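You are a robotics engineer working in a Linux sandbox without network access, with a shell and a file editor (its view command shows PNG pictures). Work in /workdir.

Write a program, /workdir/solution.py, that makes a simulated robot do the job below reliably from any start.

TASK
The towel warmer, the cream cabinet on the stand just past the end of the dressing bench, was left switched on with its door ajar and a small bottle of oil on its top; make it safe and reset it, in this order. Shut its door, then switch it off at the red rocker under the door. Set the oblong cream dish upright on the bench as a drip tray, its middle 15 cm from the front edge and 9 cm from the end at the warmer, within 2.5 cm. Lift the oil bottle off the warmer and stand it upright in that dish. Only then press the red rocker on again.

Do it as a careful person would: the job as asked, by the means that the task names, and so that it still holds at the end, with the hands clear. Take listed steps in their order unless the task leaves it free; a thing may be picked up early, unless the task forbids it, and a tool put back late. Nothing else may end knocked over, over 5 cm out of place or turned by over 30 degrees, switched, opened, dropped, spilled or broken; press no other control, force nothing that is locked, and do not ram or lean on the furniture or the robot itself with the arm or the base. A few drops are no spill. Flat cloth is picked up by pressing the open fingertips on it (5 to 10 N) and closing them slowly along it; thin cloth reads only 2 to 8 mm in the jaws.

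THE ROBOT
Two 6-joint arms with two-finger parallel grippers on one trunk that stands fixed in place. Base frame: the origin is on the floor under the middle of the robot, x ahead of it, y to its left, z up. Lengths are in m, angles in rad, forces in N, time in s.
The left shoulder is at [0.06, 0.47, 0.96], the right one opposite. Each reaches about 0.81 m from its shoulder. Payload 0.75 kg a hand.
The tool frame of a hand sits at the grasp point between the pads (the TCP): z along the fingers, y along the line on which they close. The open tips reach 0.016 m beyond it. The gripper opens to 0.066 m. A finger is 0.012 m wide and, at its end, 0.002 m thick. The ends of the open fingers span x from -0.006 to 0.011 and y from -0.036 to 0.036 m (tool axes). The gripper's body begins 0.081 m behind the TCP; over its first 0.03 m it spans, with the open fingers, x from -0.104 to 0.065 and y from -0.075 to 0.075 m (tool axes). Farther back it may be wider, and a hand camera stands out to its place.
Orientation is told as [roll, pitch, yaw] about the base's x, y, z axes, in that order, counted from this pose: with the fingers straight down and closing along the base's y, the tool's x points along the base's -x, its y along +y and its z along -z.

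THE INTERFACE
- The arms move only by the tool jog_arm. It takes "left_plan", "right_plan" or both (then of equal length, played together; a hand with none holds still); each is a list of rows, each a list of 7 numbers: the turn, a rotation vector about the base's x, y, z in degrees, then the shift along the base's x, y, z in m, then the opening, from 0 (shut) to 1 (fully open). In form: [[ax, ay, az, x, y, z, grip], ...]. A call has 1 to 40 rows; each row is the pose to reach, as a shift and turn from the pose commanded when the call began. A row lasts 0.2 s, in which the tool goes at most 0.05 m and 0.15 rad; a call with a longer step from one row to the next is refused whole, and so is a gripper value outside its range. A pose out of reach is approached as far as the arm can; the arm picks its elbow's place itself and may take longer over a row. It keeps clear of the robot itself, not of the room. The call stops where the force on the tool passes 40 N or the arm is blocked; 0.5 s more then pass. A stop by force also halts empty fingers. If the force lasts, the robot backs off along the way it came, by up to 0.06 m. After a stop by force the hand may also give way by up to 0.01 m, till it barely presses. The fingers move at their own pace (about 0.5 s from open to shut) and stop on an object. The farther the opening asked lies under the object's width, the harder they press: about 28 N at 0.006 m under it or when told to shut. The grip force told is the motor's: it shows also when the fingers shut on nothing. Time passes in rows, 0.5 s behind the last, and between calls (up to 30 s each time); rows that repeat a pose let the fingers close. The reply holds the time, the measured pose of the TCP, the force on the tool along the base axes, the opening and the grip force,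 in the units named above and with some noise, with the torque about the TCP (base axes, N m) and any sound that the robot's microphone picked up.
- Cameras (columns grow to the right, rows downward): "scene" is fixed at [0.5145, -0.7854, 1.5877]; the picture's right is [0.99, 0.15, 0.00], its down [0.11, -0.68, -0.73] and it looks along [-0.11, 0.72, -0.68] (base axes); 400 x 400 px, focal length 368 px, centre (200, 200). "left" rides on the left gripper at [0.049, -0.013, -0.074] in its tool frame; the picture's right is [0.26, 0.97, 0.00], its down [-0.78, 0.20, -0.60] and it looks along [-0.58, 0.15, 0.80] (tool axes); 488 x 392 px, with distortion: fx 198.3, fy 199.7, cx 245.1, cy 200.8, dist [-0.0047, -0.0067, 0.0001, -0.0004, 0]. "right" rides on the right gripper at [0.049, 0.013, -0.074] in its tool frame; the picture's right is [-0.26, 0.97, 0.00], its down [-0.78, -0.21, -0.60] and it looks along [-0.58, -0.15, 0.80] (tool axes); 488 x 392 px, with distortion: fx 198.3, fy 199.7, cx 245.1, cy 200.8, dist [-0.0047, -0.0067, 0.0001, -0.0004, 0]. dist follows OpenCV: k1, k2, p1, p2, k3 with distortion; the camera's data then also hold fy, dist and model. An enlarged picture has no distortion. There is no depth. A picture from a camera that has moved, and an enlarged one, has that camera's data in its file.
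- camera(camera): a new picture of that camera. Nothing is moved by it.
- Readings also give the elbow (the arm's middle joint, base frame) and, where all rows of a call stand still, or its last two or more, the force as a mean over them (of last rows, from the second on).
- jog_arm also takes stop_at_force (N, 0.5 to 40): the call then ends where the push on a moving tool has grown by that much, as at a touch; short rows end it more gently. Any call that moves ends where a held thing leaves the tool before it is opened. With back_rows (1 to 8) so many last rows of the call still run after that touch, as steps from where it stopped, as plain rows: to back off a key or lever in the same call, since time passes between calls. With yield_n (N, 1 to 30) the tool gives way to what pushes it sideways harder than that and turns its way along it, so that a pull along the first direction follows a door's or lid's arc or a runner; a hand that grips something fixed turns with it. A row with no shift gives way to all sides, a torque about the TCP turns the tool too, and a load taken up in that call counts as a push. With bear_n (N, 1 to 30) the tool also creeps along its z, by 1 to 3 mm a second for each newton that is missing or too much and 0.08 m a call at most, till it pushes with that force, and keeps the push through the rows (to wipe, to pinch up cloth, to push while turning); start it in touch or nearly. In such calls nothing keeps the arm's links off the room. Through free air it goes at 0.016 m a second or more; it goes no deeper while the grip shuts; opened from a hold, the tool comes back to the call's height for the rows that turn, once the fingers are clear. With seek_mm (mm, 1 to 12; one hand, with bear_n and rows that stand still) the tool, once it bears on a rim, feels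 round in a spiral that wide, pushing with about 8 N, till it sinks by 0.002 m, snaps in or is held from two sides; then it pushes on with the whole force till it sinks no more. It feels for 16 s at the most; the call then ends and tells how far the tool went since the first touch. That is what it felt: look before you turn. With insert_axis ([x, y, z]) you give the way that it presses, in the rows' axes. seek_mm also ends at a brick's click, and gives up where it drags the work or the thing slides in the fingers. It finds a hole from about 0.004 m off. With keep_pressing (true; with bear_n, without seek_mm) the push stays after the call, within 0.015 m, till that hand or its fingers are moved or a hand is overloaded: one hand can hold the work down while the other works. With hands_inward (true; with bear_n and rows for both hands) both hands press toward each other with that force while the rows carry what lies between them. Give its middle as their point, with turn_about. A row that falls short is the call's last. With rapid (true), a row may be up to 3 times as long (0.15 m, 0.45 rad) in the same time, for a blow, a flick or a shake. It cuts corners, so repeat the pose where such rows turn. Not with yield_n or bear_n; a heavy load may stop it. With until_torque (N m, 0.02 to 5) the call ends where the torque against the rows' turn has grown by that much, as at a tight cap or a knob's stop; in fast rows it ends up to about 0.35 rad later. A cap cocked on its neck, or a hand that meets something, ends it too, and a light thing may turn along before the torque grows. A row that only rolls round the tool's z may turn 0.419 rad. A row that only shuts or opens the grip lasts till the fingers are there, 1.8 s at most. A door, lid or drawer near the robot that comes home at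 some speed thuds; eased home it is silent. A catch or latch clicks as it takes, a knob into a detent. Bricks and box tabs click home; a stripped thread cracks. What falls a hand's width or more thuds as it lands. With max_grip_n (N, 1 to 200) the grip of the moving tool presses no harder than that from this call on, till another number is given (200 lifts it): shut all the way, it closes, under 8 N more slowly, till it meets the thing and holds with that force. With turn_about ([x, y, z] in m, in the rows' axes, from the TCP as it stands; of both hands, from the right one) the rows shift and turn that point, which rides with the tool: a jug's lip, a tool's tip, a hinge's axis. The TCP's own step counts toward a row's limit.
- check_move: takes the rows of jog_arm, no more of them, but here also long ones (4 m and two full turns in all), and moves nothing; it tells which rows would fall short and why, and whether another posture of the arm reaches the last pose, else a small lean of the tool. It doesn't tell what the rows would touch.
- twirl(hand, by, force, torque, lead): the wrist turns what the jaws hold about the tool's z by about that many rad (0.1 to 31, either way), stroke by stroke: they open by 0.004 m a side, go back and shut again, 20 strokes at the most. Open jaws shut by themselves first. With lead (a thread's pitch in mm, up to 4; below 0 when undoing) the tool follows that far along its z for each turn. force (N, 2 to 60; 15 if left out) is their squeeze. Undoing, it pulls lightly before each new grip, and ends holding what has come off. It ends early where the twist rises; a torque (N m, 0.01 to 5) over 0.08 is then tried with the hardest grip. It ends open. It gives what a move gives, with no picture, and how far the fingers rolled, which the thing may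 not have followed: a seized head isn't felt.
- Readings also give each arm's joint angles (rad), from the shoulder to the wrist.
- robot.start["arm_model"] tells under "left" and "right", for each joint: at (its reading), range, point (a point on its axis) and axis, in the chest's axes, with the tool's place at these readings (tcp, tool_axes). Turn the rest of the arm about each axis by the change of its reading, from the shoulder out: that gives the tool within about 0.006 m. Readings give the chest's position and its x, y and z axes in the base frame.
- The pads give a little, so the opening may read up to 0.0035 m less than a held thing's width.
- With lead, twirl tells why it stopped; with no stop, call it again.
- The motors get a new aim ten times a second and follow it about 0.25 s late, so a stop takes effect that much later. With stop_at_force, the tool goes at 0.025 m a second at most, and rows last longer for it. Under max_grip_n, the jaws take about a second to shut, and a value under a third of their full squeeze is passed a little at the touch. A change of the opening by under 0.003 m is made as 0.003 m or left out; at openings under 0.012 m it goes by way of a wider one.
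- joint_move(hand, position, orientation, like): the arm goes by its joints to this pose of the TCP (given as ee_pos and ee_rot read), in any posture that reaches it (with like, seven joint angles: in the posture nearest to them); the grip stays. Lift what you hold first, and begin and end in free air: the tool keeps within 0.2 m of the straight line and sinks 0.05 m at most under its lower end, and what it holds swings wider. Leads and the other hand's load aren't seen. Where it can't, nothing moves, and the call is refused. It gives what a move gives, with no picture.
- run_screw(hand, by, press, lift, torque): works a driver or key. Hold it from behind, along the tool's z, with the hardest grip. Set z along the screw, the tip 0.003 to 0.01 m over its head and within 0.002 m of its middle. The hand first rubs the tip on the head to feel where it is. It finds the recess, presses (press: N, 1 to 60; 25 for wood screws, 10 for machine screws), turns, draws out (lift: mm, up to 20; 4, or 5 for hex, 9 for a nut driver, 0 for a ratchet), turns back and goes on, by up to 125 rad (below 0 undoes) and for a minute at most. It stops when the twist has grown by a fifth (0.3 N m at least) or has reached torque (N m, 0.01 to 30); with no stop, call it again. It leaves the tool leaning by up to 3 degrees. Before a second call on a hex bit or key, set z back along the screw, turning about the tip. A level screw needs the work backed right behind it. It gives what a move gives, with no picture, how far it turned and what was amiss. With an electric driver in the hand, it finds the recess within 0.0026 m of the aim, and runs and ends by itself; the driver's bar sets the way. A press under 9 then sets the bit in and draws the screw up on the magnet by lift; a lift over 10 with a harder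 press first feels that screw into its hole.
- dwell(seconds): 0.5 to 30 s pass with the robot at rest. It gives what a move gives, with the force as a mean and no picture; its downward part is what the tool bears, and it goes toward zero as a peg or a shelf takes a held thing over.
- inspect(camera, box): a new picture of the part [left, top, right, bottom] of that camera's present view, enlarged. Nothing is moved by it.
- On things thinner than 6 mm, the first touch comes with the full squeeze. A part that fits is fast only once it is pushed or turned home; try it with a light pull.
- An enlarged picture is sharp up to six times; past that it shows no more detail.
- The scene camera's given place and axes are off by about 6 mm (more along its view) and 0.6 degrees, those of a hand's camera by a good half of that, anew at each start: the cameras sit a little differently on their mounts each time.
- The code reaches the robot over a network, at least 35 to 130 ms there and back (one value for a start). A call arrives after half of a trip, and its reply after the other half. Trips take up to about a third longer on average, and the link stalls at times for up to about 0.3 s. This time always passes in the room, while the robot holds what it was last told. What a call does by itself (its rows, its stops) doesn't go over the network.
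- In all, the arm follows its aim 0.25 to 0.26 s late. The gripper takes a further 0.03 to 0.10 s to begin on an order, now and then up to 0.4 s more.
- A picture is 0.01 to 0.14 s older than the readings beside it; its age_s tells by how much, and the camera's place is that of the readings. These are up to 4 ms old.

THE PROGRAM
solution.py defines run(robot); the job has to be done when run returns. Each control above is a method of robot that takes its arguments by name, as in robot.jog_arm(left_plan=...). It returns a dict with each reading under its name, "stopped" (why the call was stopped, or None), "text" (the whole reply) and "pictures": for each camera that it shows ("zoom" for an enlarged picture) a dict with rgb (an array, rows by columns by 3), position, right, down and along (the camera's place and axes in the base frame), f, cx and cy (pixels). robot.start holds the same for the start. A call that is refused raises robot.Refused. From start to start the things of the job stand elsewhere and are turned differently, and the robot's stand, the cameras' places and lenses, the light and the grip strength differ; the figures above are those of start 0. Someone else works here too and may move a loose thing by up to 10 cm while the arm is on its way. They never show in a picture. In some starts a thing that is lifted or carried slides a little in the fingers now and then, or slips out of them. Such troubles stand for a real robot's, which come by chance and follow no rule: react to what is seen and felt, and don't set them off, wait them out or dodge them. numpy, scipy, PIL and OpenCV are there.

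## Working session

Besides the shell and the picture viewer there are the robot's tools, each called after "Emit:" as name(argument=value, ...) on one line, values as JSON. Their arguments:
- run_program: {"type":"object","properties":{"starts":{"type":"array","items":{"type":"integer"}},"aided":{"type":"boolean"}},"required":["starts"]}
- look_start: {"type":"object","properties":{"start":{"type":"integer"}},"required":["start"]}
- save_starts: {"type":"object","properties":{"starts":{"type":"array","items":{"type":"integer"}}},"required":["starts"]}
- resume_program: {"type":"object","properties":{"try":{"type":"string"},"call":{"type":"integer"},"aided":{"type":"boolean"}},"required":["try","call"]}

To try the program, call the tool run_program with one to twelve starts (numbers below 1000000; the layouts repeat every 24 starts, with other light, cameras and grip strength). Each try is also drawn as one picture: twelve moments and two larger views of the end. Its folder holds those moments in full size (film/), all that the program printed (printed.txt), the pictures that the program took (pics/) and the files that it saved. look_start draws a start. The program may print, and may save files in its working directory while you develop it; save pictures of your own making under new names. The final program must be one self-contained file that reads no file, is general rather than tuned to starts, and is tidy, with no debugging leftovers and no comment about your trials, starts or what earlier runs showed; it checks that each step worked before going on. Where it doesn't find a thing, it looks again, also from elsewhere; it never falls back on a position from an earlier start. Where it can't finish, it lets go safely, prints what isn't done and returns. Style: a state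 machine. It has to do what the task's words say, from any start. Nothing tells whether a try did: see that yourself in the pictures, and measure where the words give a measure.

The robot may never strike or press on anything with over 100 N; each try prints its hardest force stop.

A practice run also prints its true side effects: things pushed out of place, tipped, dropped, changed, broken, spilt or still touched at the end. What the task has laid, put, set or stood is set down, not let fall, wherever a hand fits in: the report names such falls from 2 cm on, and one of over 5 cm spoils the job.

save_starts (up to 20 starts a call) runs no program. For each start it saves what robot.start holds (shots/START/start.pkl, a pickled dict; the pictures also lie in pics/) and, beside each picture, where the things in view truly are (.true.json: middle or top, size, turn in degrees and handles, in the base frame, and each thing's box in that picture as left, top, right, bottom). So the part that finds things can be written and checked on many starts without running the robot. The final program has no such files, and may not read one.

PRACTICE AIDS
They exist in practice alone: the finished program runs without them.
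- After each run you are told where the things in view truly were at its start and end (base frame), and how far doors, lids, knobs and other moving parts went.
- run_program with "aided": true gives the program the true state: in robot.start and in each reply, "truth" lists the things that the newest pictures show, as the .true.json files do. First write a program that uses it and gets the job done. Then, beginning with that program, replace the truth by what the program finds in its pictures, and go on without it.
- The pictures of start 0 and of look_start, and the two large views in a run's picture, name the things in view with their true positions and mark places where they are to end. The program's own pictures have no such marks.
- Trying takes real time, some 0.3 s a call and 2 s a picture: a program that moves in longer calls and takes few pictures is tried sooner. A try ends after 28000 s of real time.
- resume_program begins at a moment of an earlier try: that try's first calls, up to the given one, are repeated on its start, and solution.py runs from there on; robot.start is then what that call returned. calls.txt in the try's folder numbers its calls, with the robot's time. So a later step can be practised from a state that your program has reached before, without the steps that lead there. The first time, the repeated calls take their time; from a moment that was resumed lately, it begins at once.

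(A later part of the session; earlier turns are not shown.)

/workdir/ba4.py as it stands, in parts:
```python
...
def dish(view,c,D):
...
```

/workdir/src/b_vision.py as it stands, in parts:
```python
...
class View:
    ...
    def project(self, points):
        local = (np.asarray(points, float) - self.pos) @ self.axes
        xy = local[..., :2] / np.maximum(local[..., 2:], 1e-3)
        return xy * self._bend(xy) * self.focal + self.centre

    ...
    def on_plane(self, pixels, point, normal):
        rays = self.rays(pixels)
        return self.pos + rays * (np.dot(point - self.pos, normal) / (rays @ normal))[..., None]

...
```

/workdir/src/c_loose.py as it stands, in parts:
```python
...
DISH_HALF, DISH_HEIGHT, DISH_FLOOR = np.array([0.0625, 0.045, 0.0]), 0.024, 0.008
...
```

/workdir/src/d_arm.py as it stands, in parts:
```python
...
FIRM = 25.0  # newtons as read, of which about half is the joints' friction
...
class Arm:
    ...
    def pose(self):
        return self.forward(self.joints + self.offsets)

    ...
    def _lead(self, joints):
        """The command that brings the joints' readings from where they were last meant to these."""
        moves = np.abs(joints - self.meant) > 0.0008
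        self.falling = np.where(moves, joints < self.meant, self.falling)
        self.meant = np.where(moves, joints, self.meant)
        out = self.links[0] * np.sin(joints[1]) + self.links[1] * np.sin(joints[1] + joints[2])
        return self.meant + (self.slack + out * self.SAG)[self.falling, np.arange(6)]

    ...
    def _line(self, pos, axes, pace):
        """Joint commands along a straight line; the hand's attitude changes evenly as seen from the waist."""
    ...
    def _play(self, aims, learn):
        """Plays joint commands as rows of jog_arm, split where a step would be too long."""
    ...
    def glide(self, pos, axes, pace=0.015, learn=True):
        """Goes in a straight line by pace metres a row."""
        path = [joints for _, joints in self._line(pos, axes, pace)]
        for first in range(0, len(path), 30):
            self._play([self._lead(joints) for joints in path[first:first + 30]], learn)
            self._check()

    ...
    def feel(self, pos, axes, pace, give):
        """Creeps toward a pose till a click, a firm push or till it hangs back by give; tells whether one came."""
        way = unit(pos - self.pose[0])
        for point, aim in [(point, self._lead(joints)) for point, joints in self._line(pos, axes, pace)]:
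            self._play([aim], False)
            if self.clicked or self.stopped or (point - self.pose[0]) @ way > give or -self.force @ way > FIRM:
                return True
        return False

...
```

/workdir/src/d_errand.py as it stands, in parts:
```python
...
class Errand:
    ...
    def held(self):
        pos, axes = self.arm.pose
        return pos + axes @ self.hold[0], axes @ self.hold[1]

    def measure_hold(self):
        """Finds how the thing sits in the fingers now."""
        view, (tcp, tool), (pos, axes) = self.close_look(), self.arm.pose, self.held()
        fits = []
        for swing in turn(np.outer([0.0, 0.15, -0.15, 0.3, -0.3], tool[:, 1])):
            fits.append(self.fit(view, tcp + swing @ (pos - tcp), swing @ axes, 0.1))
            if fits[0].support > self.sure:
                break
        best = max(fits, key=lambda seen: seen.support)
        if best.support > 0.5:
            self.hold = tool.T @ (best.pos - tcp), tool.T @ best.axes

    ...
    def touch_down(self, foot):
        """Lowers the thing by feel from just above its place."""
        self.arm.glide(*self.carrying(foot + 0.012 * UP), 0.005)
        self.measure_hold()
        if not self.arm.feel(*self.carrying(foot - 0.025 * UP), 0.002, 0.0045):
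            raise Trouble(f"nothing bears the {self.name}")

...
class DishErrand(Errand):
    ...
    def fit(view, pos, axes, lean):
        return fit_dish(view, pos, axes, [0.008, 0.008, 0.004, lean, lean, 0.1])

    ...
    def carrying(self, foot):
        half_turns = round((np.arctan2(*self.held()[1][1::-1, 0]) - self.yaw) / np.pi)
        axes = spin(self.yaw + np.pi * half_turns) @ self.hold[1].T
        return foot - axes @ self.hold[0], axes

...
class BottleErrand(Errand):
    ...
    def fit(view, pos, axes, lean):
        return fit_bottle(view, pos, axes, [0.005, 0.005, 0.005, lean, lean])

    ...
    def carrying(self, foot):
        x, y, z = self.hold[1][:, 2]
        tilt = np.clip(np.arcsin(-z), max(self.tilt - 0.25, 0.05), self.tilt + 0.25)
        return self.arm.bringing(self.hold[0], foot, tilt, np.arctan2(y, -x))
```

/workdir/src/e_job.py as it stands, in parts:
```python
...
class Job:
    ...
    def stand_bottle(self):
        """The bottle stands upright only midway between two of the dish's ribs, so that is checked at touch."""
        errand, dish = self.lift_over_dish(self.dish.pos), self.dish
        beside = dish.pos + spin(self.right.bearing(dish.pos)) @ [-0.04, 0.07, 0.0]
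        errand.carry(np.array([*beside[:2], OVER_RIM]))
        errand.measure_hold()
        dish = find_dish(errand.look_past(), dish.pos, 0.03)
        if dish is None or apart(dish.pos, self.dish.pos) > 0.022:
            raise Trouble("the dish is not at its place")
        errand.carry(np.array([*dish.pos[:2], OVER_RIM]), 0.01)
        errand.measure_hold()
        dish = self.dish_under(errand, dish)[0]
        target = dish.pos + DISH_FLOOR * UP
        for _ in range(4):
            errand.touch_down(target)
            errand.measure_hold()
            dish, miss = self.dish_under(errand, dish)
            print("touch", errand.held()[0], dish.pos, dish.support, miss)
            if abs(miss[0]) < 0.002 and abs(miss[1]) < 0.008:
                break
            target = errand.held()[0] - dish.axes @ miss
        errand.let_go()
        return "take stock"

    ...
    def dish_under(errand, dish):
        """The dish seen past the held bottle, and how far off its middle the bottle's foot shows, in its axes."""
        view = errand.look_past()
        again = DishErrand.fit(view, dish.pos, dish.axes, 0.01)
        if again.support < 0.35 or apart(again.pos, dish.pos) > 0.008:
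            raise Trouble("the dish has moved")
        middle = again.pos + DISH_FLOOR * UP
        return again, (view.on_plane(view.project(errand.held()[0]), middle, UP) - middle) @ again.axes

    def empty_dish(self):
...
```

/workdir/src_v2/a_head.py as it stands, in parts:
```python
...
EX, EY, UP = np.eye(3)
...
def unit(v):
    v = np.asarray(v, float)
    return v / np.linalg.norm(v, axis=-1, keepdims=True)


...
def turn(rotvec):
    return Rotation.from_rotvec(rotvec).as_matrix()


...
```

View /workdir/v/a.png

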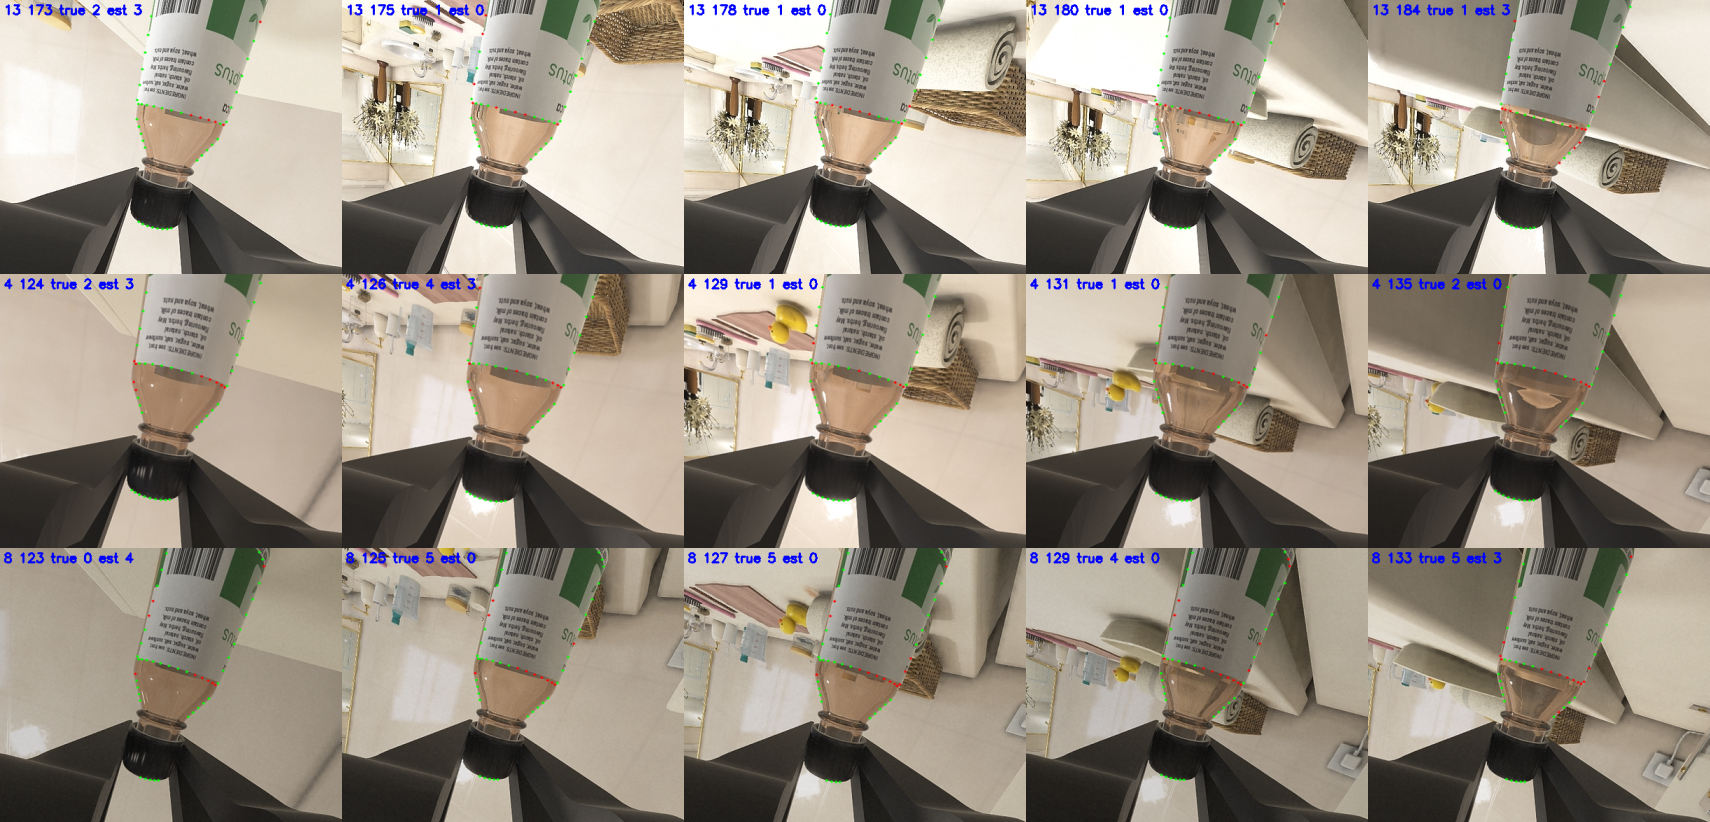

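```bash
cd /workdir && python - <<'E'
def sub(p,a,b):
    s=open(p).read();assert a in s,(p,a);open(p,'w').write(s.replace(a,b))
sub('src/d_errand.py','''        fits = []
        for swing in turn(np.outer([0.0, 0.15, -0.15, 0.3, -0.3], tool[:, 1])):
            fits.append(self.fit(view, tcp + swing @ (pos - tcp), swing @ axes, 0.1))
            if fits[0].support > self.sure:
                break
        best = max(fits, key=lambda seen: seen.support)
''','''        fits = [self.fit(view, tcp + swing @ (pos - tcp), swing @ axes, 0.1)
                for swing in turn(np.outer([0.0, 0.09, -0.09, 0.18, -0.18, 0.3, -0.3], tool[:, 1]))]
        best = max(fits, key=lambda seen: seen.fit.hits.sum())
''')
sub('src/d_errand.py','''        self.arm.glide(*self.carrying(foot + 0.012 * UP), 0.005)
        self.measure_hold()
''','''        self.arm.glide(*self.carrying(foot + 0.016 * UP), 0.005)
        self.measure_hold()
        self.arm.glide(*self.carrying(foot + 0.01 * UP), 0.003)
''')
sub('src/d_arm.py','''        way = unit(pos - self.pose[0])
        for point, aim in [(point, self._lead(joints)) for point, joints in self._line(pos, axes, pace)]:
            self._play([aim], False)
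            if self.clicked or self.stopped or (point - self.pose[0]) @ way > give or -self.force @ way > FIRM:
                return True
''','''        way, lags = unit(pos - self.pose[0]), []
        for point, aim in [(point, self._lead(joints)) for point, joints in self._line(pos, axes, pace)]:
            self._play([aim], False)
            lags.append((point - self.pose[0]) @ way)
            if self.clicked or self.stopped or lags[-1] - max(min(lags), 0.0) > give or -self.force @ way > FIRM:
                return True
''')
sub('src/e_job.py','''            if abs(miss[0]) < 0.002 and abs(miss[1]) < 0.008:
                break
            target = errand.held()[0] - dish.axes @ miss
''','''            if (np.abs(miss) < [0.0025, 0.008, 0.007]).all():
                break
            target = errand.held()[0] - dish.axes @ miss
''')
sub('src/e_job.py','''        middle = again.pos + DISH_FLOOR * UP
        return again, (view.on_plane(view.project(errand.held()[0]), middle, UP) - middle) @ again.axes
''','''        foot, middle = errand.held()[0], again.pos + DISH_FLOOR * UP
        level = (view.on_plane(view.project(foot), middle, UP) - middle) @ again.axes
        return again, level + (foot - middle)[2] * UP
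''')
E
./mkd.sh; python -c "import solution"; rm -f log.txt
cat > rep.sh <<'E'
#!/bin/bash
# rep.sh RUN : brief of each try
for d in /workdir/runs/$1_start*; do echo "--- $(basename $d): $(grep -E '^=====' $d/log.txt | sed 's/===== //' | sed 's/take_stock/./' | tr '\n' ' ')"; grep -E "^## (touch|[a-z ]+:)|KEPT|Error" $d/log.txt | cut -c1-170; grep "truth bottle" $d/log.txt | tail -1; done
E
chmod +x rep.sh
```

```text
(no output)
```

Emit:
run_program(starts=[1,3,5,11,14,15,16,17,21,22,23,24], aided=true)

```text
start 1: the program ran to its end; ended at 287 s after 269 calls; force stops 0; side effects: none; picture: runs/018_start1/film.png
truly, at the start (base frame, m): towel warmer door middle [0.388, 0.293, 0.999], turned to 25.0 degrees (shut 0.0, open 110.0); soap dish middle [0.468, -0.259, 0.862], turned 180.0 degrees; dressing bench top top [0.74, -0.86, 0.85], turned -180.0 degrees; oil dropper bottle middle [0.53, 0.19, 1.18], turned 180.0 degrees; lid middle [0.53, 0.19, 1.214], turned -180.0 degrees; rubber duck middle [0.629, -0.51, 0.888], turned -140.0 degrees
truly, at the end (base frame, m): towel warmer door middle [0.477, 0.279, 0.999], turned to 0.0 degrees (shut 0.0, open 110.0); towel warmer switch middle [0.478, 0.13, 0.834], turned to 7.0 degrees (shut -7.0, open 7.0); soap dish middle [0.503, -0.182, 0.862], turned -180.0 degrees; oil dropper bottle middle [0.505, -0.181, 0.899], turned 137.0 degrees
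truly, parts that move: towel warmer door turns from 0 (shut) to 110 (open) degrees: 25 at the start, 0 to 25 on the way, 0 at the end; towel warmer switch turns from -7 (shut) to 7 (open) degrees: 7 at the start, -7 to 7 on the way, 7 at the end; bench top left drawer slides from 0 (shut) to 430 (open) mm: 0 at the start, 0 to 0 on the way, 0 at the end
done

start 3: the program ran to its end; ended at 275 s after 244 calls; force stops 0; side effects: none; picture: runs/018_start3/film.png
truly, at the start (base frame, m): towel warmer door middle [0.388, 0.293, 0.999], turned to 25.0 degrees (shut 0.0, open 110.0); soap dish middle [0.417, -0.188, 0.862], turned 180.0 degrees; oil dropper bottle middle [0.53, 0.19, 1.18], turned 180.0 degrees; lid middle [0.53, 0.19, 1.214], turned -180.0 degrees
truly, at the end (base frame, m): towel warmer door middle [0.477, 0.279, 0.999], turned to 0.0 degrees (shut 0.0, open 110.0); towel warmer switch middle [0.478, 0.13, 0.834], turned to 7.0 degrees (shut -7.0, open 7.0); soap dish middle [0.503, -0.184, 0.862], turned 180.0 degrees; oil dropper bottle middle [0.504, -0.181, 0.899], turned 136.0 degrees
truly, parts that move: towel warmer door turns from 0 (shut) to 110 (open) degrees: 25 at the start, 0 to 25 on the way, 0 at the end; towel warmer switch turns from -7 (shut) to 7 (open) degrees: 7 at the start, -7 to 7 on the way, 7 at the end; bench top left drawer slides from 0 (shut) to 430 (open) mm: 0 at the start, 0 to 0 on the way, 0 at the end
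done

start 5: the program ran to its end; ended at 271 s after 246 calls; force stops 0; side effects: none; picture: runs/018_start5/film.png
truly, at the start (base frame, m): towel warmer door middle [0.438, 0.443, 0.999], turned to 25.0 degrees (shut 0.0, open 110.0); soap dish middle [0.602, -0.167, 0.862], turned 180.0 degrees; dressing bench top top [0.79, -0.71, 0.85], turned -180.0 degrees; oil dropper bottle middle [0.58, 0.34, 1.18], turned 180.0 degrees; lid middle [0.58, 0.34, 1.214], turned -180.0 degrees
truly, at the end (base frame, m): towel warmer door middle [0.527, 0.429, 0.999], turned to 0.0 degrees (shut 0.0, open 110.0); towel warmer switch middle [0.528, 0.28, 0.834], turned to 7.0 degrees (shut -7.0, open 7.0); soap dish middle [0.553, -0.03, 0.862], turned -180.0 degrees; oil dropper bottle middle [0.551, -0.032, 0.899], turned 139.0 degrees
truly, parts that move: towel warmer door turns from 0 (shut) to 110 (open) degrees: 25 at the start, 0 to 25 on the way, 0 at the end; towel warmer switch turns from -7 (shut) to 7 (open) degrees: 7 at the start, -7 to 7 on the way, 7 at the end; bench top left drawer slides from 0 (shut) to 430 (open) mm: 0 at the start, 0 to 0 on the way, 0 at the end
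done

start 11: the program ran to its end; ended at 297 s after 272 calls; force stops 0; side effects: none; picture: runs/018_start11/film.png
truly, at the start (base frame, m): towel warmer door middle [0.438, 0.443, 0.999], turned to 25.0 degrees (shut 0.0, open 110.0); soap dish middle [0.619, -0.302, 0.862], turned 180.0 degrees; dressing bench top top [0.79, -0.71, 0.85], turned -180.0 degrees; oil dropper bottle middle [0.58, 0.34, 1.18], turned 180.0 degrees; lid middle [0.58, 0.34, 1.214], turned -180.0 degrees
truly, at the end (base frame, m): towel warmer door middle [0.527, 0.429, 0.999], turned to 0.0 degrees (shut 0.0, open 110.0); towel warmer switch middle [0.528, 0.28, 0.834], turned to 7.0 degrees (shut -7.0, open 7.0); soap dish middle [0.551, -0.038, 0.862], turned -180.0 degrees; oil dropper bottle middle [0.55, -0.036, 0.899], turned 141.0 degrees
truly, parts that move: towel warmer door turns from 0 (shut) to 110 (open) degrees: 25 at the start, 0 to 25 on the way, 0 at the end; towel warmer switch turns from -7 (shut) to 7 (open) degrees: 7 at the start, -7 to 7 on the way, 7 at the end; bench top left drawer slides from 0 (shut) to 430 (open) mm: 0 at the start, 0 to 0 on the way, 0 at the end
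done

start 14: the program ran to its end; ended at 255 s after 236 calls; force stops 0; side effects: none; picture: runs/018_start14/film.png
truly, at the start (base frame, m): towel warmer door middle [0.438, 0.443, 0.999], turned to 25.0 degrees (shut 0.0, open 110.0); soap dish middle [0.604, -0.256, 0.862], turned 180.0 degrees; dressing bench top top [0.79, -0.71, 0.85], turned -180.0 degrees; oil dropper bottle middle [0.58, 0.34, 1.18], turned 180.0 degrees; lid middle [0.58, 0.34, 1.214], turned -180.0 degrees
truly, at the end (base frame, m): towel warmer door middle [0.527, 0.429, 0.999], turned to 0.0 degrees (shut 0.0, open 110.0); towel warmer switch middle [0.528, 0.28, 0.834], turned to 7.0 degrees (shut -7.0, open 7.0); soap dish middle [0.553, -0.032, 0.862], turned 179.0 degrees; oil dropper bottle middle [0.552, -0.032, 0.899], turned 139.0 degrees
truly, parts that move: towel warmer door turns from 0 (shut) to 110 (open) degrees: 25 at the start, 0 to 25 on the way, 0 at the end; towel warmer switch turns from -7 (shut) to 7 (open) degrees: 7 at the start, -7 to 7 on the way, 7 at the end; bench top left drawer slides from 0 (shut) to 430 (open) mm: 0 at the start, 0 to 0 on the way, 0 at the end
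done

start 15: the program ran to its end; ended at 269 s after 241 calls; force stops 0; side effects: none; picture: runs/018_start15/film.png
truly, at the start (base frame, m): towel warmer door middle [0.488, 0.393, 0.999], turned to 25.0 degrees (shut 0.0, open 110.0); soap dish middle [0.662, -0.259, 0.862], turned 180.0 degrees; dressing bench top top [0.84, -0.76, 0.85], turned -180.0 degrees; oil dropper bottle middle [0.63, 0.29, 1.18], turned 180.0 degrees; lid middle [0.63, 0.29, 1.214], turned -180.0 degrees
truly, at the end (base frame, m): towel warmer door middle [0.577, 0.379, 0.999], turned to 0.0 degrees (shut 0.0, open 110.0); towel warmer switch middle [0.578, 0.23, 0.834], turned to 7.0 degrees (shut -7.0, open 7.0); soap dish middle [0.603, -0.083, 0.862], turned -180.0 degrees; oil dropper bottle middle [0.603, -0.083, 0.899], turned 143.0 degrees
truly, parts that move: towel warmer door turns from 0 (shut) to 110 (open) degrees: 25 at the start, 0 to 25 on the way, 0 at the end; towel warmer switch turns from -7 (shut) to 7 (open) degrees: 7 at the start, -7 to 7 on the way, 7 at the end; bench top left drawer slides from 0 (shut) to 430 (open) mm: 0 at the start, 0 to 0 on the way, 0 at the end
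done

start 16: the program ran to its end; ended at 255 s after 230 calls; force stops 0; side effects: none; picture: runs/018_start16/film.png
truly, at the start (base frame, m): towel warmer door middle [0.488, 0.393, 0.999], turned to 25.0 degrees (shut 0.0, open 110.0); soap dish middle [0.564, -0.273, 0.862], turned 180.0 degrees; dressing bench top top [0.84, -0.76, 0.85], turned -180.0 degrees; oil dropper bottle middle [0.63, 0.29, 1.18], turned 180.0 degrees; lid middle [0.63, 0.29, 1.214], turned -180.0 degrees
truly, at the end (base frame, m): towel warmer door middle [0.577, 0.379, 0.999], turned to 0.0 degrees (shut 0.0, open 110.0); towel warmer switch middle [0.578, 0.23, 0.834], turned to 7.0 degrees (shut -7.0, open 7.0); soap dish middle [0.602, -0.082, 0.862], turned -180.0 degrees; oil dropper bottle middle [0.603, -0.083, 0.899], turned 143.0 degrees
truly, parts that move: towel warmer door turns from 0 (shut) to 110 (open) degrees: 25 at the start, 0 to 25 on the way, 0 at the end; towel warmer switch turns from -7 (shut) to 7 (open) degrees: 7 at the start, -7 to 7 on the way, 7 at the end; bench top left drawer slides from 0 (shut) to 430 (open) mm: 0 at the start, 0 to 0 on the way, 0 at the end
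done

start 17: the program ran to its end; ended at 269 s after 246 calls; force stops 0; side effects: none; picture: runs/018_start17/film.png
truly, at the start (base frame, m): towel warmer door middle [0.538, 0.343, 0.999], turned to 25.0 degrees (shut 0.0, open 110.0); soap dish middle [0.591, -0.193, 0.862], turned 180.0 degrees; dressing bench top top [0.89, -0.81, 0.85], turned -180.0 degrees; oil dropper bottle middle [0.68, 0.24, 1.18], turned 180.0 degrees; lid middle [0.68, 0.24, 1.214], turned -180.0 degrees
truly, at the end (base frame, m): towel warmer door middle [0.627, 0.329, 0.999], turned to 0.0 degrees (shut 0.0, open 110.0); towel warmer switch middle [0.628, 0.18, 0.834], turned to 7.0 degrees (shut -7.0, open 7.0); soap dish middle [0.654, -0.13, 0.862], turned -179.0 degrees; oil dropper bottle middle [0.655, -0.128, 0.899], turned 145.0 degrees
truly, parts that move: towel warmer door turns from 0 (shut) to 110 (open) degrees: 25 at the start, 0 to 25 on the way, 0 at the end; towel warmer switch turns from -7 (shut) to 7 (open) degrees: 7 at the start, -7 to 7 on the way, 7 at the end; bench top left drawer slides from 0 (shut) to 430 (open) mm: 0 at the start, 0 to 0 on the way, 0 at the end
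done

start 21: the program ran to its end; ended at 293 s after 260 calls; force stops 0; side effects: none; picture: runs/018_start21/film.png
truly, at the start (base frame, m): towel warmer door middle [0.538, 0.343, 0.999], turned to 25.0 degrees (shut 0.0, open 110.0); soap dish middle [0.57, -0.28, 0.862], turned 180.0 degrees; dressing bench top top [0.89, -0.81, 0.85], turned -180.0 degrees; oil dropper bottle middle [0.68, 0.24, 1.18], turned 180.0 degrees; lid middle [0.68, 0.24, 1.214], turned -180.0 degrees
truly, at the end (base frame, m): towel warmer door middle [0.627, 0.329, 0.999], turned to 0.0 degrees (shut 0.0, open 110.0); towel warmer switch middle [0.628, 0.18, 0.834], turned to 7.0 degrees (shut -7.0, open 7.0); soap dish middle [0.654, -0.131, 0.862], turned -180.0 degrees; oil dropper bottle middle [0.655, -0.131, 0.899], turned 143.0 degrees
truly, parts that move: towel warmer door turns from 0 (shut) to 110 (open) degrees: 25 at the start, 0 to 25 on the way, 0 at the end; towel warmer switch turns from -7 (shut) to 7 (open) degrees: 7 at the start, -7 to 7 on the way, 7 at the end; bench top left drawer slides from 0 (shut) to 430 (open) mm: 0 at the start, 0 to 0 on the way, 0 at the end
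done

start 22: the program ran to its end; ended at 300 s after 265 calls; force stops 0; side effects: none; picture: runs/018_start22/film.png
truly, at the start (base frame, m): towel warmer door middle [0.438, 0.343, 0.999], turned to 25.0 degrees (shut 0.0, open 110.0); soap dish middle [0.592, -0.252, 0.862], turned 180.0 degrees; dressing bench top top [0.79, -0.81, 0.85], turned -180.0 degrees; oil dropper bottle middle [0.58, 0.24, 1.18], turned 180.0 degrees; lid middle [0.58, 0.24, 1.214], turned -180.0 degrees
truly, at the end (base frame, m): towel warmer door middle [0.527, 0.329, 0.999], turned to 0.0 degrees (shut 0.0, open 110.0); towel warmer switch middle [0.528, 0.18, 0.834], turned to 7.0 degrees (shut -7.0, open 7.0); soap dish middle [0.556, -0.135, 0.862], turned -180.0 degrees; oil dropper bottle middle [0.556, -0.134, 0.899], turned 139.0 degrees
truly, parts that move: towel warmer door turns from 0 (shut) to 110 (open) degrees: 25 at the start, 0 to 25 on the way, 0 at the end; towel warmer switch turns from -7 (shut) to 7 (open) degrees: 7 at the start, -7 to 7 on the way, 7 at the end; bench top left drawer slides from 0 (shut) to 430 (open) mm: 0 at the start, 0 to 0 on the way, 0 at the end
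set the dish: the right arm was stopped in row 10 (right hand): the held thing left the tool; the commanded pose is now the measured one
putting the dish back: the dish is not in the fingers
done

start 23: the program ran to its end; ended at 277 s after 243 calls; force stops 0; side effects: none; picture: runs/018_start23/film.png
truly, at the start (base frame, m): towel warmer door middle [0.438, 0.343, 0.999], turned to 25.0 degrees (shut 0.0, open 110.0); soap dish middle [0.574, -0.204, 0.862], turned 180.0 degrees; dressing bench top top [0.79, -0.81, 0.85], turned -180.0 degrees; oil dropper bottle middle [0.58, 0.24, 1.18], turned 180.0 degrees; lid middle [0.58, 0.24, 1.214], turned -180.0 degrees
truly, at the end (base frame, m): towel warmer door middle [0.527, 0.329, 0.999], turned to 0.0 degrees (shut 0.0, open 110.0); towel warmer switch middle [0.528, 0.18, 0.834], turned to 7.0 degrees (shut -7.0, open 7.0); soap dish middle [0.554, -0.134, 0.862], turned -179.0 degrees; oil dropper bottle middle [0.553, -0.134, 0.899], turned 137.0 degrees
truly, parts that move: towel warmer door turns from 0 (shut) to 110 (open) degrees: 25 at the start, 0 to 25 on the way, 0 at the end; towel warmer switch turns from -7 (shut) to 7 (open) degrees: 7 at the start, -7 to 7 on the way, 7 at the end; bench top left drawer slides from 0 (shut) to 430 (open) mm: 0 at the start, 0 to 0 on the way, 0 at the end
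done

start 24: the program ran to its end; ended at 329 s after 294 calls; force stops 0; side effects: none; picture: runs/018_start24/film.png
truly, at the start (base frame, m): towel warmer door middle [0.488, 0.293, 0.999], turned to 25.0 degrees (shut 0.0, open 110.0); soap dish middle [0.593, -0.429, 0.862], turned 180.0 degrees; oil dropper bottle middle [0.63, 0.19, 1.18], turned 180.0 degrees; lid middle [0.63, 0.19, 1.214], turned -180.0 degrees
truly, at the end (base frame, m): towel warmer door middle [0.577, 0.279, 0.999], turned to 0.0 degrees (shut 0.0, open 110.0); towel warmer switch middle [0.578, 0.13, 0.834], turned to 7.0 degrees (shut -7.0, open 7.0); soap dish middle [0.607, -0.185, 0.862], turned 180.0 degrees; oil dropper bottle middle [0.608, -0.184, 0.899], turned 141.0 degrees
truly, parts that move: towel warmer door turns from 0 (shut) to 110 (open) degrees: 25 at the start, 0 to 25 on the way, 0 at the end; towel warmer switch turns from -7 (shut) to 7 (open) degrees: 7 at the start, -7 to 7 on the way, 7 at the end; bench top left drawer slides from 0 (shut) to 430 (open) mm: 0 at the start, 0 to 0 on the way, 0 at the end
done
```

```bash
cd /workdir; cp -r src src_v3; ./rep.sh 018; awk '/===== set_dish/{f=1} /===== fetch/{f=0} f' runs/018_start22/log.txt | cut -c1-200 | head -60
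```

```text
--- 018_start1: survey shut_door switch_off . set_dish . fetch_bottle . stand_bottle . switch_on clear_hands 
## touch [ 0.506  -0.1853  0.8578] [ 0.5019 -0.1858  0.8481] 0.7647058823529411 [0.0051 0.001  0.0018]
## touch [ 0.5041 -0.1839  0.8579] [ 0.5016 -0.1859  0.8481] 0.75 [0.0036 0.0024 0.0018]
## touch [ 0.5042 -0.1832  0.858 ] [ 0.5016 -0.1858  0.8481] 0.7941176470588235 [0.0039 0.0031 0.0018]
## touch [ 0.5031 -0.1842  0.8577] [ 0.5017 -0.1857  0.848 ] 0.7647058823529411 [0.0025 0.002  0.0017]
      truth bottle [0.505, -0.181, 0.899] 0
--- 018_start11: survey shut_door switch_off . set_dish . fetch_bottle . stand_bottle . switch_on clear_hands 
## touch [ 0.5532 -0.0427  0.8565] [ 0.5499 -0.0436  0.8468] 0.6470588235294118 [0.0046 0.0016 0.0016]
## touch [ 0.5515 -0.0424  0.8564] [ 0.5499 -0.0436  0.8469] 0.6911764705882353 [0.0027 0.0019 0.0015]
## touch [ 0.5514 -0.043   0.8564] [ 0.5499 -0.0434  0.8469] 0.6764705882352942 [0.0026 0.0011 0.0015]
## touch [ 0.5489 -0.0408  0.8564] [ 0.55   -0.0435  0.8468] 0.7352941176470589 [0.0001 0.0034 0.0016]
      truth bottle [0.55, -0.036, 0.899] 0
--- 018_start14: survey shut_door switch_off . set_dish . fetch_bottle . stand_bottle . switch_on clear_hands 
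## touch [ 0.5576 -0.0318  0.8584] [ 0.5549 -0.0315  0.8485] 0.8676470588235294 [0.0041 0.0005 0.0019]
## touch [ 0.553  -0.0318  0.8581] [ 0.5551 -0.0311  0.8481] 0.8985507246376812 [-0.0006  0.0003  0.002 ]
      truth bottle [0.552, -0.032, 0.899] 0
--- 018_start15: survey shut_door switch_off . set_dish . fetch_bottle . stand_bottle . switch_on clear_hands 
## touch [ 0.6032 -0.0772  0.8579] [ 0.6005 -0.078   0.8496] 0.7058823529411765 [0.0029 0.0009 0.0003]
## touch [ 0.6006 -0.0769  0.8581] [ 0.6006 -0.0778  0.8493] 0.6911764705882353 [0.0007 0.0013 0.0008]
      truth bottle [0.603, -0.083, 0.899] 0
--- 018_start16: survey shut_door switch_off . set_dish . fetch_bottle . stand_bottle . switch_on clear_hands 
## touch [ 0.605  -0.085   0.8596] [ 0.6043 -0.0854  0.8497] 0.7647058823529411 [0.0021 0.0011 0.0018]
      truth bottle [0.603, -0.083, 0.899] 0
--- 018_start17: survey shut_door switch_off . set_dish . fetch_bottle . stand_bottle . switch_on clear_hands 
## touch [ 0.6552 -0.1323  0.8571] [ 0.6538 -0.1319  0.847 ] 0.5588235294117647 [0.0029 0.0001 0.0021]
## touch [ 0.654  -0.1305  0.8573] [ 0.6535 -0.1318  0.8472] 0.5735294117647058 [0.0022 0.0019 0.0021]
      truth bottle [0.655, -0.128, 0.899] 1
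--- 018_start21: survey shut_door switch_off . set_dish . fetch_bottle . stand_bottle . switch_on clear_hands 
## touch [ 0.6579 -0.1289  0.8595] [ 0.6553 -0.1308  0.8498] 0.7647058823529411 [0.004  0.0023 0.0017]
## touch [ 0.6547 -0.1308  0.8721] [ 0.6556 -0.1309  0.8495] 0.7794117647058824 [0.01   0.0031 0.0146]
## touch [ 0.6449 -0.1315  0.8593] [ 0.6568 -0.1311  0.8492] 0.8529411764705882 [-0.0103  0.      0.0021]
## touch [ 0.6561 -0.1307  0.8592] [ 0.6559 -0.1306  0.8495] 0.7941176470588235 [0.0016 0.0003 0.0017]
      truth bottle [0.655, -0.131, 0.899] 0
--- 018_start22: survey shut_door switch_off . set_dish clear_hands . set_dish . fetch_bottle . stand_bottle . switch_on clear_hands 
## set the dish: the right arm was stopped in row 10 (right hand): the held thing left the tool; the commanded pose is now the measured one
## putting the dish back: the dish is not in the fingers
## touch [ 0.5529 -0.1247  0.8577] [ 0.551  -0.1264  0.8478] 0.7647058823529411 [0.0032 0.0025 0.0019]
## touch [ 0.5506 -0.1253  0.8576] [ 0.5511 -0.1263  0.8477] 0.7941176470588235 [0.0008 0.0017 0.0019]
      truth bottle [0.556, -0.134, 0.899] 0
--- 018_start23: survey shut_door switch_off . set_dish . fetch_bottle . stand_bottle . switch_on clear_hands 
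## touch [ 0.5583 -0.1312  0.8602] [ 0.5551 -0.1307  0.8503] 0.8088235294117647 [0.0045 0.     0.0019]
## touch [ 0.5549 -0.1305  0.8599] [ 0.556  -0.1306  0.8499] 0.7794117647058824 [0.0002 0.0006 0.002 ]
      truth bottle [0.553, -0.134, 0.899] 0
--- 018_start24: survey shut_door switch_off . set_dish . set_dish . fetch_bottle . stand_bottle . switch_on clear_hands 
## touch [ 0.6027 -0.1645  0.8576] [ 0.6012 -0.1661  0.8478] 0.7941176470588235 [0.0029 0.0021 0.0019]
## touch [ 0.6019 -0.165   0.8577] [ 0.6017 -0.1658  0.8476] 0.8088235294117647 [0.0017 0.0013 0.0021]
      truth bottle [0.608, -0.184, 0.899] 0
--- 018_start3: survey shut_door switch_off . set_dish . fetch_bottle . stand_bottle . switch_on clear_hands 
## touch [ 0.5085 -0.1809  0.8633] [ 0.5062 -0.1826  0.8534] 0.8088235294117647 [0.0035 0.0022 0.0019]
## touch [ 0.5071 -0.1791  0.8635] [ 0.5062 -0.1824  0.8533] 0.7794117647058824 [0.0023 0.004  0.0021]
      truth bottle [0.504, -0.181, 0.899] 0
--- 018_start5: survey shut_door switch_off . set_dish . fetch_bottle . stand_bottle . switch_on clear_hands 
## touch [ 0.5523 -0.0268  0.8561] [ 0.5486 -0.0266  0.8465] 0.75 [0.0049 0.0005 0.0016]
## touch [ 0.5477 -0.0271  0.8563] [ 0.549  -0.0263  0.8467] 0.7647058823529411 [-0.0001  0.      0.0016]
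      truth bottle [0.551, -0.032, 0.899] 0
===== set_dish
[74] t=72.5 r grip p=[ 0.1674 -0.6878  1.1597]  w=0.066 F=[-1.0, 1.2, -0.6] 
[76] t=78.2 r glide p=[ 0.5253 -0.2727  0.9738] err=[-3.   0.6 -1.8] rot=1.0 w=0.066 F=[-13.1, -5.6, -1.2] 
[77] t=79.0 r glide p=[ 0.5296 -0.2748  0.9746] err=[ 1.3 -1.4 -1. ] rot=0.6 w=0.066 F=[-13.8, -4.2, -1.2] 
[78] look right off=[-0.1  0.1  0.1  2.6  0.5  0.2]
[78] sight dish (array([ 0.5887, -0.2423,  0.8485]), 0.005, 0.9, 0.2)
[79] t=81.3 r grip p=[ 0.531  -0.2758  0.9756]  w=0.0299 F=[-6.7, -1.1, 0.6] 
[80] t=83.1 r glide p=[ 0.568  -0.3006  0.9183] err=[-1.7 -0.3  0.4] rot=0.6 w=0.0299 F=[-16.0, -3.2, -1.6] 
[81] follow dish (array([ 0.588 , -0.243 ,  0.8475]), -0.002, 0.86, 0.2)
[82] t=84.5 r glide p=[ 0.5791 -0.2926  0.8946] err=[0.8 1.1 0.7] rot=0.5 w=0.0299 F=[-14.7, -5.0, 1.2] 
[83] follow dish (array([ 0.5875, -0.2427,  0.8473]), -0.0, 0.75, 0.2)
[84] t=86.2 r glide p=[ 0.5871 -0.2872  0.8717] err=[ 0.2 -0.2 -0.7] rot=0.8 w=0.0299 F=[-14.9, -5.1, 1.6] 
[85] follow dish (array([ 0.5869, -0.2427,  0.8476]), -0.002, 0.75, 0.2)
      truth p dish [0.592, -0.251, 0.862] 0
[86] t=89.0 r grip p=[ 0.5885 -0.2839  0.872 ]  w=0.0032 F=[-1.7, -0.9, 3.7] 
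      truth p dish [0.59, -0.254, 0.874] 2
[87] t=90.6 r glide p=[ 0.5867 -0.2874  0.8856] err=[-0.5 -0.3 -6.2] rot=1.1 w=0.0032 F=[-0.6, 0.6, -10.6] 
      truth p dish [0.592, -0.255, 0.882] 1
[88] t=91.6 r glide p=[ 0.5879 -0.2879  0.8941] err=[ 0.7 -0.7  2.3] rot=0.5 w=0.0032 F=[9.1, 3.6, -7.3] 
[89] hold dish d=[ 1.2 -2.4  1.4] turn=[1.1 0.1 0.7] up=[0.004 0.012 1.   ] foot=[ 0.5874 -0.2451  0.8676]  0.34
      truth p dish [0.576, -0.189, 0.862] 0
[90] t=94.8 r glide p=[ 0.5596 -0.2016  0.8934] err=[  8.7 -32.6  -1.1] rot=0.6 w=0.0 F=[-1.4, -0.8, -1.0] stopped in row 10 (right hand): the held thing left the tool; the commanded pose is now the m
## set the dish: the right arm was stopped in row 10 (right hand): the held thing left the tool; the commanded pose is now the measured one
===== clear_hands
## putting the dish back: the dish is not in the fingers
[92] t=99.4 r glide p=[ 0.2703 -0.3561  1.1608] err=[-1.1  0.4  0.9] rot=1.0 w=0.0 F=[0.6, -0.3, -7.1] 
===== take_stock
## stock [ 0.5727 -0.1851  0.8482] [ 0.0231 -0.0536 -0.0018] 0.8970588235294118 [0.5778 0.2386 1.1421] 0.8666666666666667 0.01091213104968464
===== set_dish
[99] t=106.8 r grip p=[ 0.1686 -0.6843  1.1612]  w=0.066 F=[-3.0, 6.2, -8.1] 
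[101] t=112.8 r glide p=[ 0.5135 -0.2207  0.9755] err=[-1.6 -3.6  0.1] rot=1.0 w=0.066 F=[-11.7, -7.8, -1.8] 
[102] t=113.6 r glide p=[ 0.5157 -0.2167  0.9757] err=[0.5 0.4 0.2] rot=0.2 w=0.066 F=[-11.6, -7.3, -0.9] 
[103] look right off=[-0.1  0.2  0.2  2.5  0.5  0.2]
[103] sight dish (array([ 0.5715, -0.1798,  0.8483]), -0.055, 0.84, 0.1)
[104] t=116.0 r grip p=[ 0.517  -0.2157  0.9771]  w=0.0299 F=[-4.4, -3.2, 1.8] 
[105] t=118.2 r glide p=[ 0.5493 -0.2352  0.9155] err=[ 0.3  1.3 -2.1] rot=0.8 w=0.0299 F=[-14.8, -5.2, -0.3] 
[106] follow dish (array([ 0.5709, -0.1803,  0.8479]), -0.066, 0.82, 0.1)
[107] t=119.5 r glide p=[ 0.5563 -0.2304  0.8948] err=[-1.6 -0.1  0.5] rot=0.4 w=0.0299 F=[-14.0, -7.2, 2.1] 
[108] follow dish (array([ 0.5704, -0.1801,  0.8476]), -0.064, 0.71, 0.1)
[109] t=121.2 r glide p=[ 0.5681 -0.2228  0.8733] err=[1.2 1.4 0.6] rot=0.3 w=0.0299 F=[-14.1, -6.7, 1.8] 
[110] follow dish (array([ 0.5698, -0.1798,  0.8481]), -0.064, 0.71, 0.2)
[111] t=124.1 r grip p=[ 0.5693 -0.2214  0.8726]  w=0.0032 F=[-11.2, -5.0, 1.7] 
      truth p dish [0.573, -0.189, 0.874] 2
[112] t=125.7 r glide p=[ 0.5698 -0.2222  0.8865] err=[-1.   0.6 -6.7] rot=0.7 w=0.0032 F=[-0.5, 0.6, -11.4] 
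      truth p dish [0.574, -0.19, 0.88] 2
[113] t=126.7 r glide p=[ 0.5705 -0.2241  0.8914] err=[-0.4 -1.3 -1.8] rot=0.4 w=0.0032 F=[-0.5, 0.9, -10.8] 
[114] hold dish d=[0.3 0.3 1.3] turn=[ 1.  -0.5  0.3] up=[0.001 0.016 1.   ] foot=[ 0.5693 -0.1805  0.865 ]  0.43
      truth p dish [0.557, -0.139, 0.88] 2
[115] t=128.8 r glide p=[ 0.5523 -0.1726  0.8919] err=[ 2.3 -2.4 -2. ] rot=0.5 w=0.0032 F=[-16.1, -9.5, -2.7] 
      truth p dish [0.554, -0.136, 0.882] 1
[116] t=129.5 r glide p=[ 0.5492 -0.1694  0.8932] err=[-0.8  0.8 -0.7] rot=0.5 w=0.0032 F=[19.5, 10.6, -4.3] 
[117] hold dish d=[ 0.3 -0.8  0.3] turn=[0.2 0.  0.2] up=[ 0.007 -0.003  1.   ] foot=[ 0.5473 -0.1259  0.8672]  0.4
      truth p dish [0.553, -0.136, 0.88] 1
[118] t=130.7 r glide p=[ 0.5483 -0.1688  0.8915] err=[-2.1  0.8  1. ] rot=0.3 w=0.0032 F=[3.9, 1.5, 3.2] 
      truth p dish [0.552, -0.136, 0.88] 1
[119] hold dish d=[-0.1 -0.7  0.4] turn=[ 0.  -0.1 -0. ] up=[ 0.002 -0.     1.   ] foot=[ 0.5464 -0.126   0.8648]  0.41
      truth p dish [0.553, -0.136, 0.871] 2
[120] t=132.1 r glide p=[ 0.5487 -0.1691  0.8825] err=[-1.5 -0.  -2.4] rot=0.5 w=0.0032 F=[-5.8, -3.7, 1.6] 
      truth p dish [0.554, -0.135, 0.868] 1
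[121] t=132.9 r _play p=[ 0.5495 -0.1688  0.8794] lag=[ 0.7  0.3 -1.2] w=0.0032 F=[4.2, 1.6, 3.3] 
```

```bash
cd /workdir && grep -v "truth lid" runs/018_start21/log.txt | awk '/===== stand/{f=1} /===== switch_on/{f=0} f' | cut -c1-170 | sed -n '22,75p'
```

```text
[171] t=204.4 r glide p=[0.5546 0.0189 0.9742] err=[ 0.3 -0.7  6.4] rot=0.3 w=0.0224 F=[3.5, 3.8, -5.7] 
      truth bottle [0.584, -0.086, 0.934] 1
[172] t=206.7 r glide p=[ 0.5861 -0.0853  0.9712] err=[1.8 3.1 3.5] rot=0.7 w=0.0224 F=[21.4, 15.8, -1.1] 
      truth bottle [0.581, -0.09, 0.93] 1
[173] t=207.5 r glide p=[ 0.5836 -0.0895  0.9673] err=[-0.7 -1.1 -0.4] rot=0.2 w=0.0224 F=[22.2, 18.0, 0.0] 
      truth bottle [0.581, -0.09, 0.931] 1
[174] hold bottle d=[-1.1  0.7 -0.2] turn=[-0.3 -0.3  0.1] up=[ 0.001 -0.008  1.   ] foot=[ 0.5822 -0.09    0.8905]  0.58
      truth bottle [0.581, -0.091, 0.931] 1
      truth bottle [0.654, -0.131, 0.926] 1
[176] t=210.7 r glide p=[ 0.6573 -0.13    0.9632] err=[-0.3  0.7 -3.7] rot=0.3 w=0.0224 F=[-30.7, -18.0, -7.2] 
      truth bottle [0.656, -0.132, 0.937] 0
[177] t=211.8 r glide p=[ 0.6585 -0.1315  0.9745] err=[ 0.9 -0.8  7.7] rot=0.3 w=0.0224 F=[-5.0, -1.8, -9.5] 
[178] hold bottle d=[-0.1  0.2  0.4] turn=[-0.1 -0.2  0.1] up=[-0.004 -0.006  1.   ] foot=[ 0.6573 -0.1319  0.8974]  0.88
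      truth bottle [0.656, -0.132, 0.938] 0
      truth bottle [0.656, -0.133, 0.908] 1
[180] t=214.2 r glide p=[ 0.6588 -0.132   0.9442] err=[ 0.9 -2.1 -5.8] rot=0.5 w=0.0224 F=[9.6, 4.6, 5.5] 
      truth bottle [0.656, -0.133, 0.907] 1
[181] hold bottle d=[ 0.   0.2 -0.4] turn=[-0.1 -0.2  0.1] up=[0.001 0.004 1.   ] foot=[ 0.6569 -0.1335  0.8674]  0.87
      truth bottle [0.655, -0.132, 0.904] 1
[182] t=215.3 r glide p=[ 0.6582 -0.1307  0.9415] err=[-0.1 -1.1 -2.3] rot=0.5 w=0.0224 F=[-29.3, -17.4, -5.2] 
      truth bottle [0.656, -0.13, 0.906] 1
[183] t=216.2 r _play p=[ 0.6582 -0.1287  0.943 ] lag=[-0.   2.   3.4] w=0.0224 F=[35.2, 19.4, 1.3] 
      truth bottle [0.656, -0.13, 0.907] 0
[184] t=217.0 r _play p=[ 0.6585 -0.1282  0.9437] lag=[0.2 2.4 6.1] w=0.0224 F=[31.9, 19.0, 2.2] 
      truth bottle [0.656, -0.13, 0.9] 0
[185] t=218.0 r _play p=[ 0.6582 -0.1291  0.9373] lag=[-0.   1.4  1.6] w=0.0224 F=[1.8, 0.8, 3.8] 
[186] t=218.8 r _play p=[ 0.6582 -0.1291  0.9373] lag=[-0.   1.3  3.5] w=0.0224 F=[-14.6, -8.5, -0.4] 
[187] t=219.7 r _play p=[ 0.6585 -0.129   0.9361] lag=[0.2 1.4 4.3] w=0.0224 F=[-3.3, -2.4, 5.5] 
      truth bottle [0.657, -0.129, 0.899] 0
[188] t=220.6 r _play p=[ 0.6591 -0.1286  0.9367] lag=[0.9 1.7 6.8] w=0.0224 F=[4.1, 3.0, 7.8] 
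[188] t=220.6 r feel p=[ 0.6591 -0.1286  0.9367] err=[ 0.8  1.  28. ] rot=0.9 w=0.0224 F=[4.1, 3.0, 7.8] 
[189] hold bottle d=[0.3 0.4 0.1] turn=[-0.1  0.1  0.1] up=[-0.009 -0.011  1.   ] foot=[ 0.6579 -0.1289  0.8595]  0.75
## touch [ 0.6579 -0.1289  0.8595] [ 0.6553 -0.1308  0.8498] 0.7647058823529411 [0.004  0.0023 0.0017]
      truth bottle [0.652, -0.133, 0.911] 1
[191] t=222.3 r glide p=[ 0.6545 -0.1308  0.9477] err=[-1.4 -0.7 -3.3] rot=0.3 w=0.0224 F=[-2.2, -1.5, -9.7] 
[192] hold bottle d=[-0.5 -0.9 -0.2] turn=[ 0.3  0.1 -0.2] up=[0.004 0.01  1.   ] foot=[ 0.6529 -0.1327  0.8709]  0.55
      truth bottle [0.656, -0.13, 0.913] 0
[193] t=223.9 r glide p=[ 0.6582 -0.1287  0.9503] err=[2.9 1.3 5.7] rot=1.2 w=0.0224 F=[1.0, -0.4, 2.0] 
      truth bottle [0.654, -0.131, 0.911] 1
[194] t=225.0 r _play p=[ 0.6567 -0.1295  0.9484] lag=[-1.4 -0.8  0.1] w=0.0224 F=[-30.9, -18.1, -5.6] 
      truth bottle [0.654, -0.131, 0.912] 1
[195] t=225.8 r _play p=[ 0.6567 -0.1295  0.9496] lag=[-1.2 -0.7  3.3] w=0.0224 F=[0.2, 0.0, -7.1] 
[196] t=226.6 r _play p=[ 0.6567 -0.1295  0.9496] lag=[-1.1 -0.7  5.2] w=0.0224 F=[14.4, 7.6, -2.3] 
[196] t=226.6 r feel p=[ 0.6567 -0.1295  0.9496] err=[ 1.4  0.5 40.1] rot=0.2 w=0.0224 F=[14.4, 7.6, -2.3] 
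[197] hold bottle d=[0.8 0.2 0.4] turn=[-0.   0.   0.1] up=[0.002 0.001 1.   ] foot=[ 0.6547 -0.1308  0.8721]  0.94
## touch [ 0.6547 -0.1308  0.8721] [ 0.6556 -0.1309  0.8495] 0.7794117647058824 [0.01   0.0031 0.0146]
      truth bottle [0.644, -0.134, 0.916] 1
[199] t=228.4 r glide p=[ 0.6468 -0.1326  0.9538] err=[0.2 0.2 2.8] rot=0.2 w=0.0224 F=[31.9, 18.7, 2.0] 
[200] hold bottle d=[ 0.  -0.4  0. ] turn=[ 0.  -0.1  0. ] up=[-0.002 -0.001  1.   ] foot=[ 0.6452 -0.1341  0.8762]  0.94
      truth bottle [0.643, -0.133, 0.909] 1
[201] t=230.0 r glide p=[ 0.6458 -0.1318  0.9466] err=[-0.7  0.6  1.6] rot=0.3 w=0.0224 F=[0.4, 0.4, 5.5] 
      truth bottle [0.643, -0.132, 0.908] 1
[202] t=230.8 r _play p=[ 0.6461 -0.1318  0.9449] lag=[0.2 0.  0.2] w=0.0224 F=[4.6, 3.1, 6.8] 
      truth bottle [0.643, -0.133, 0.904] 1
```

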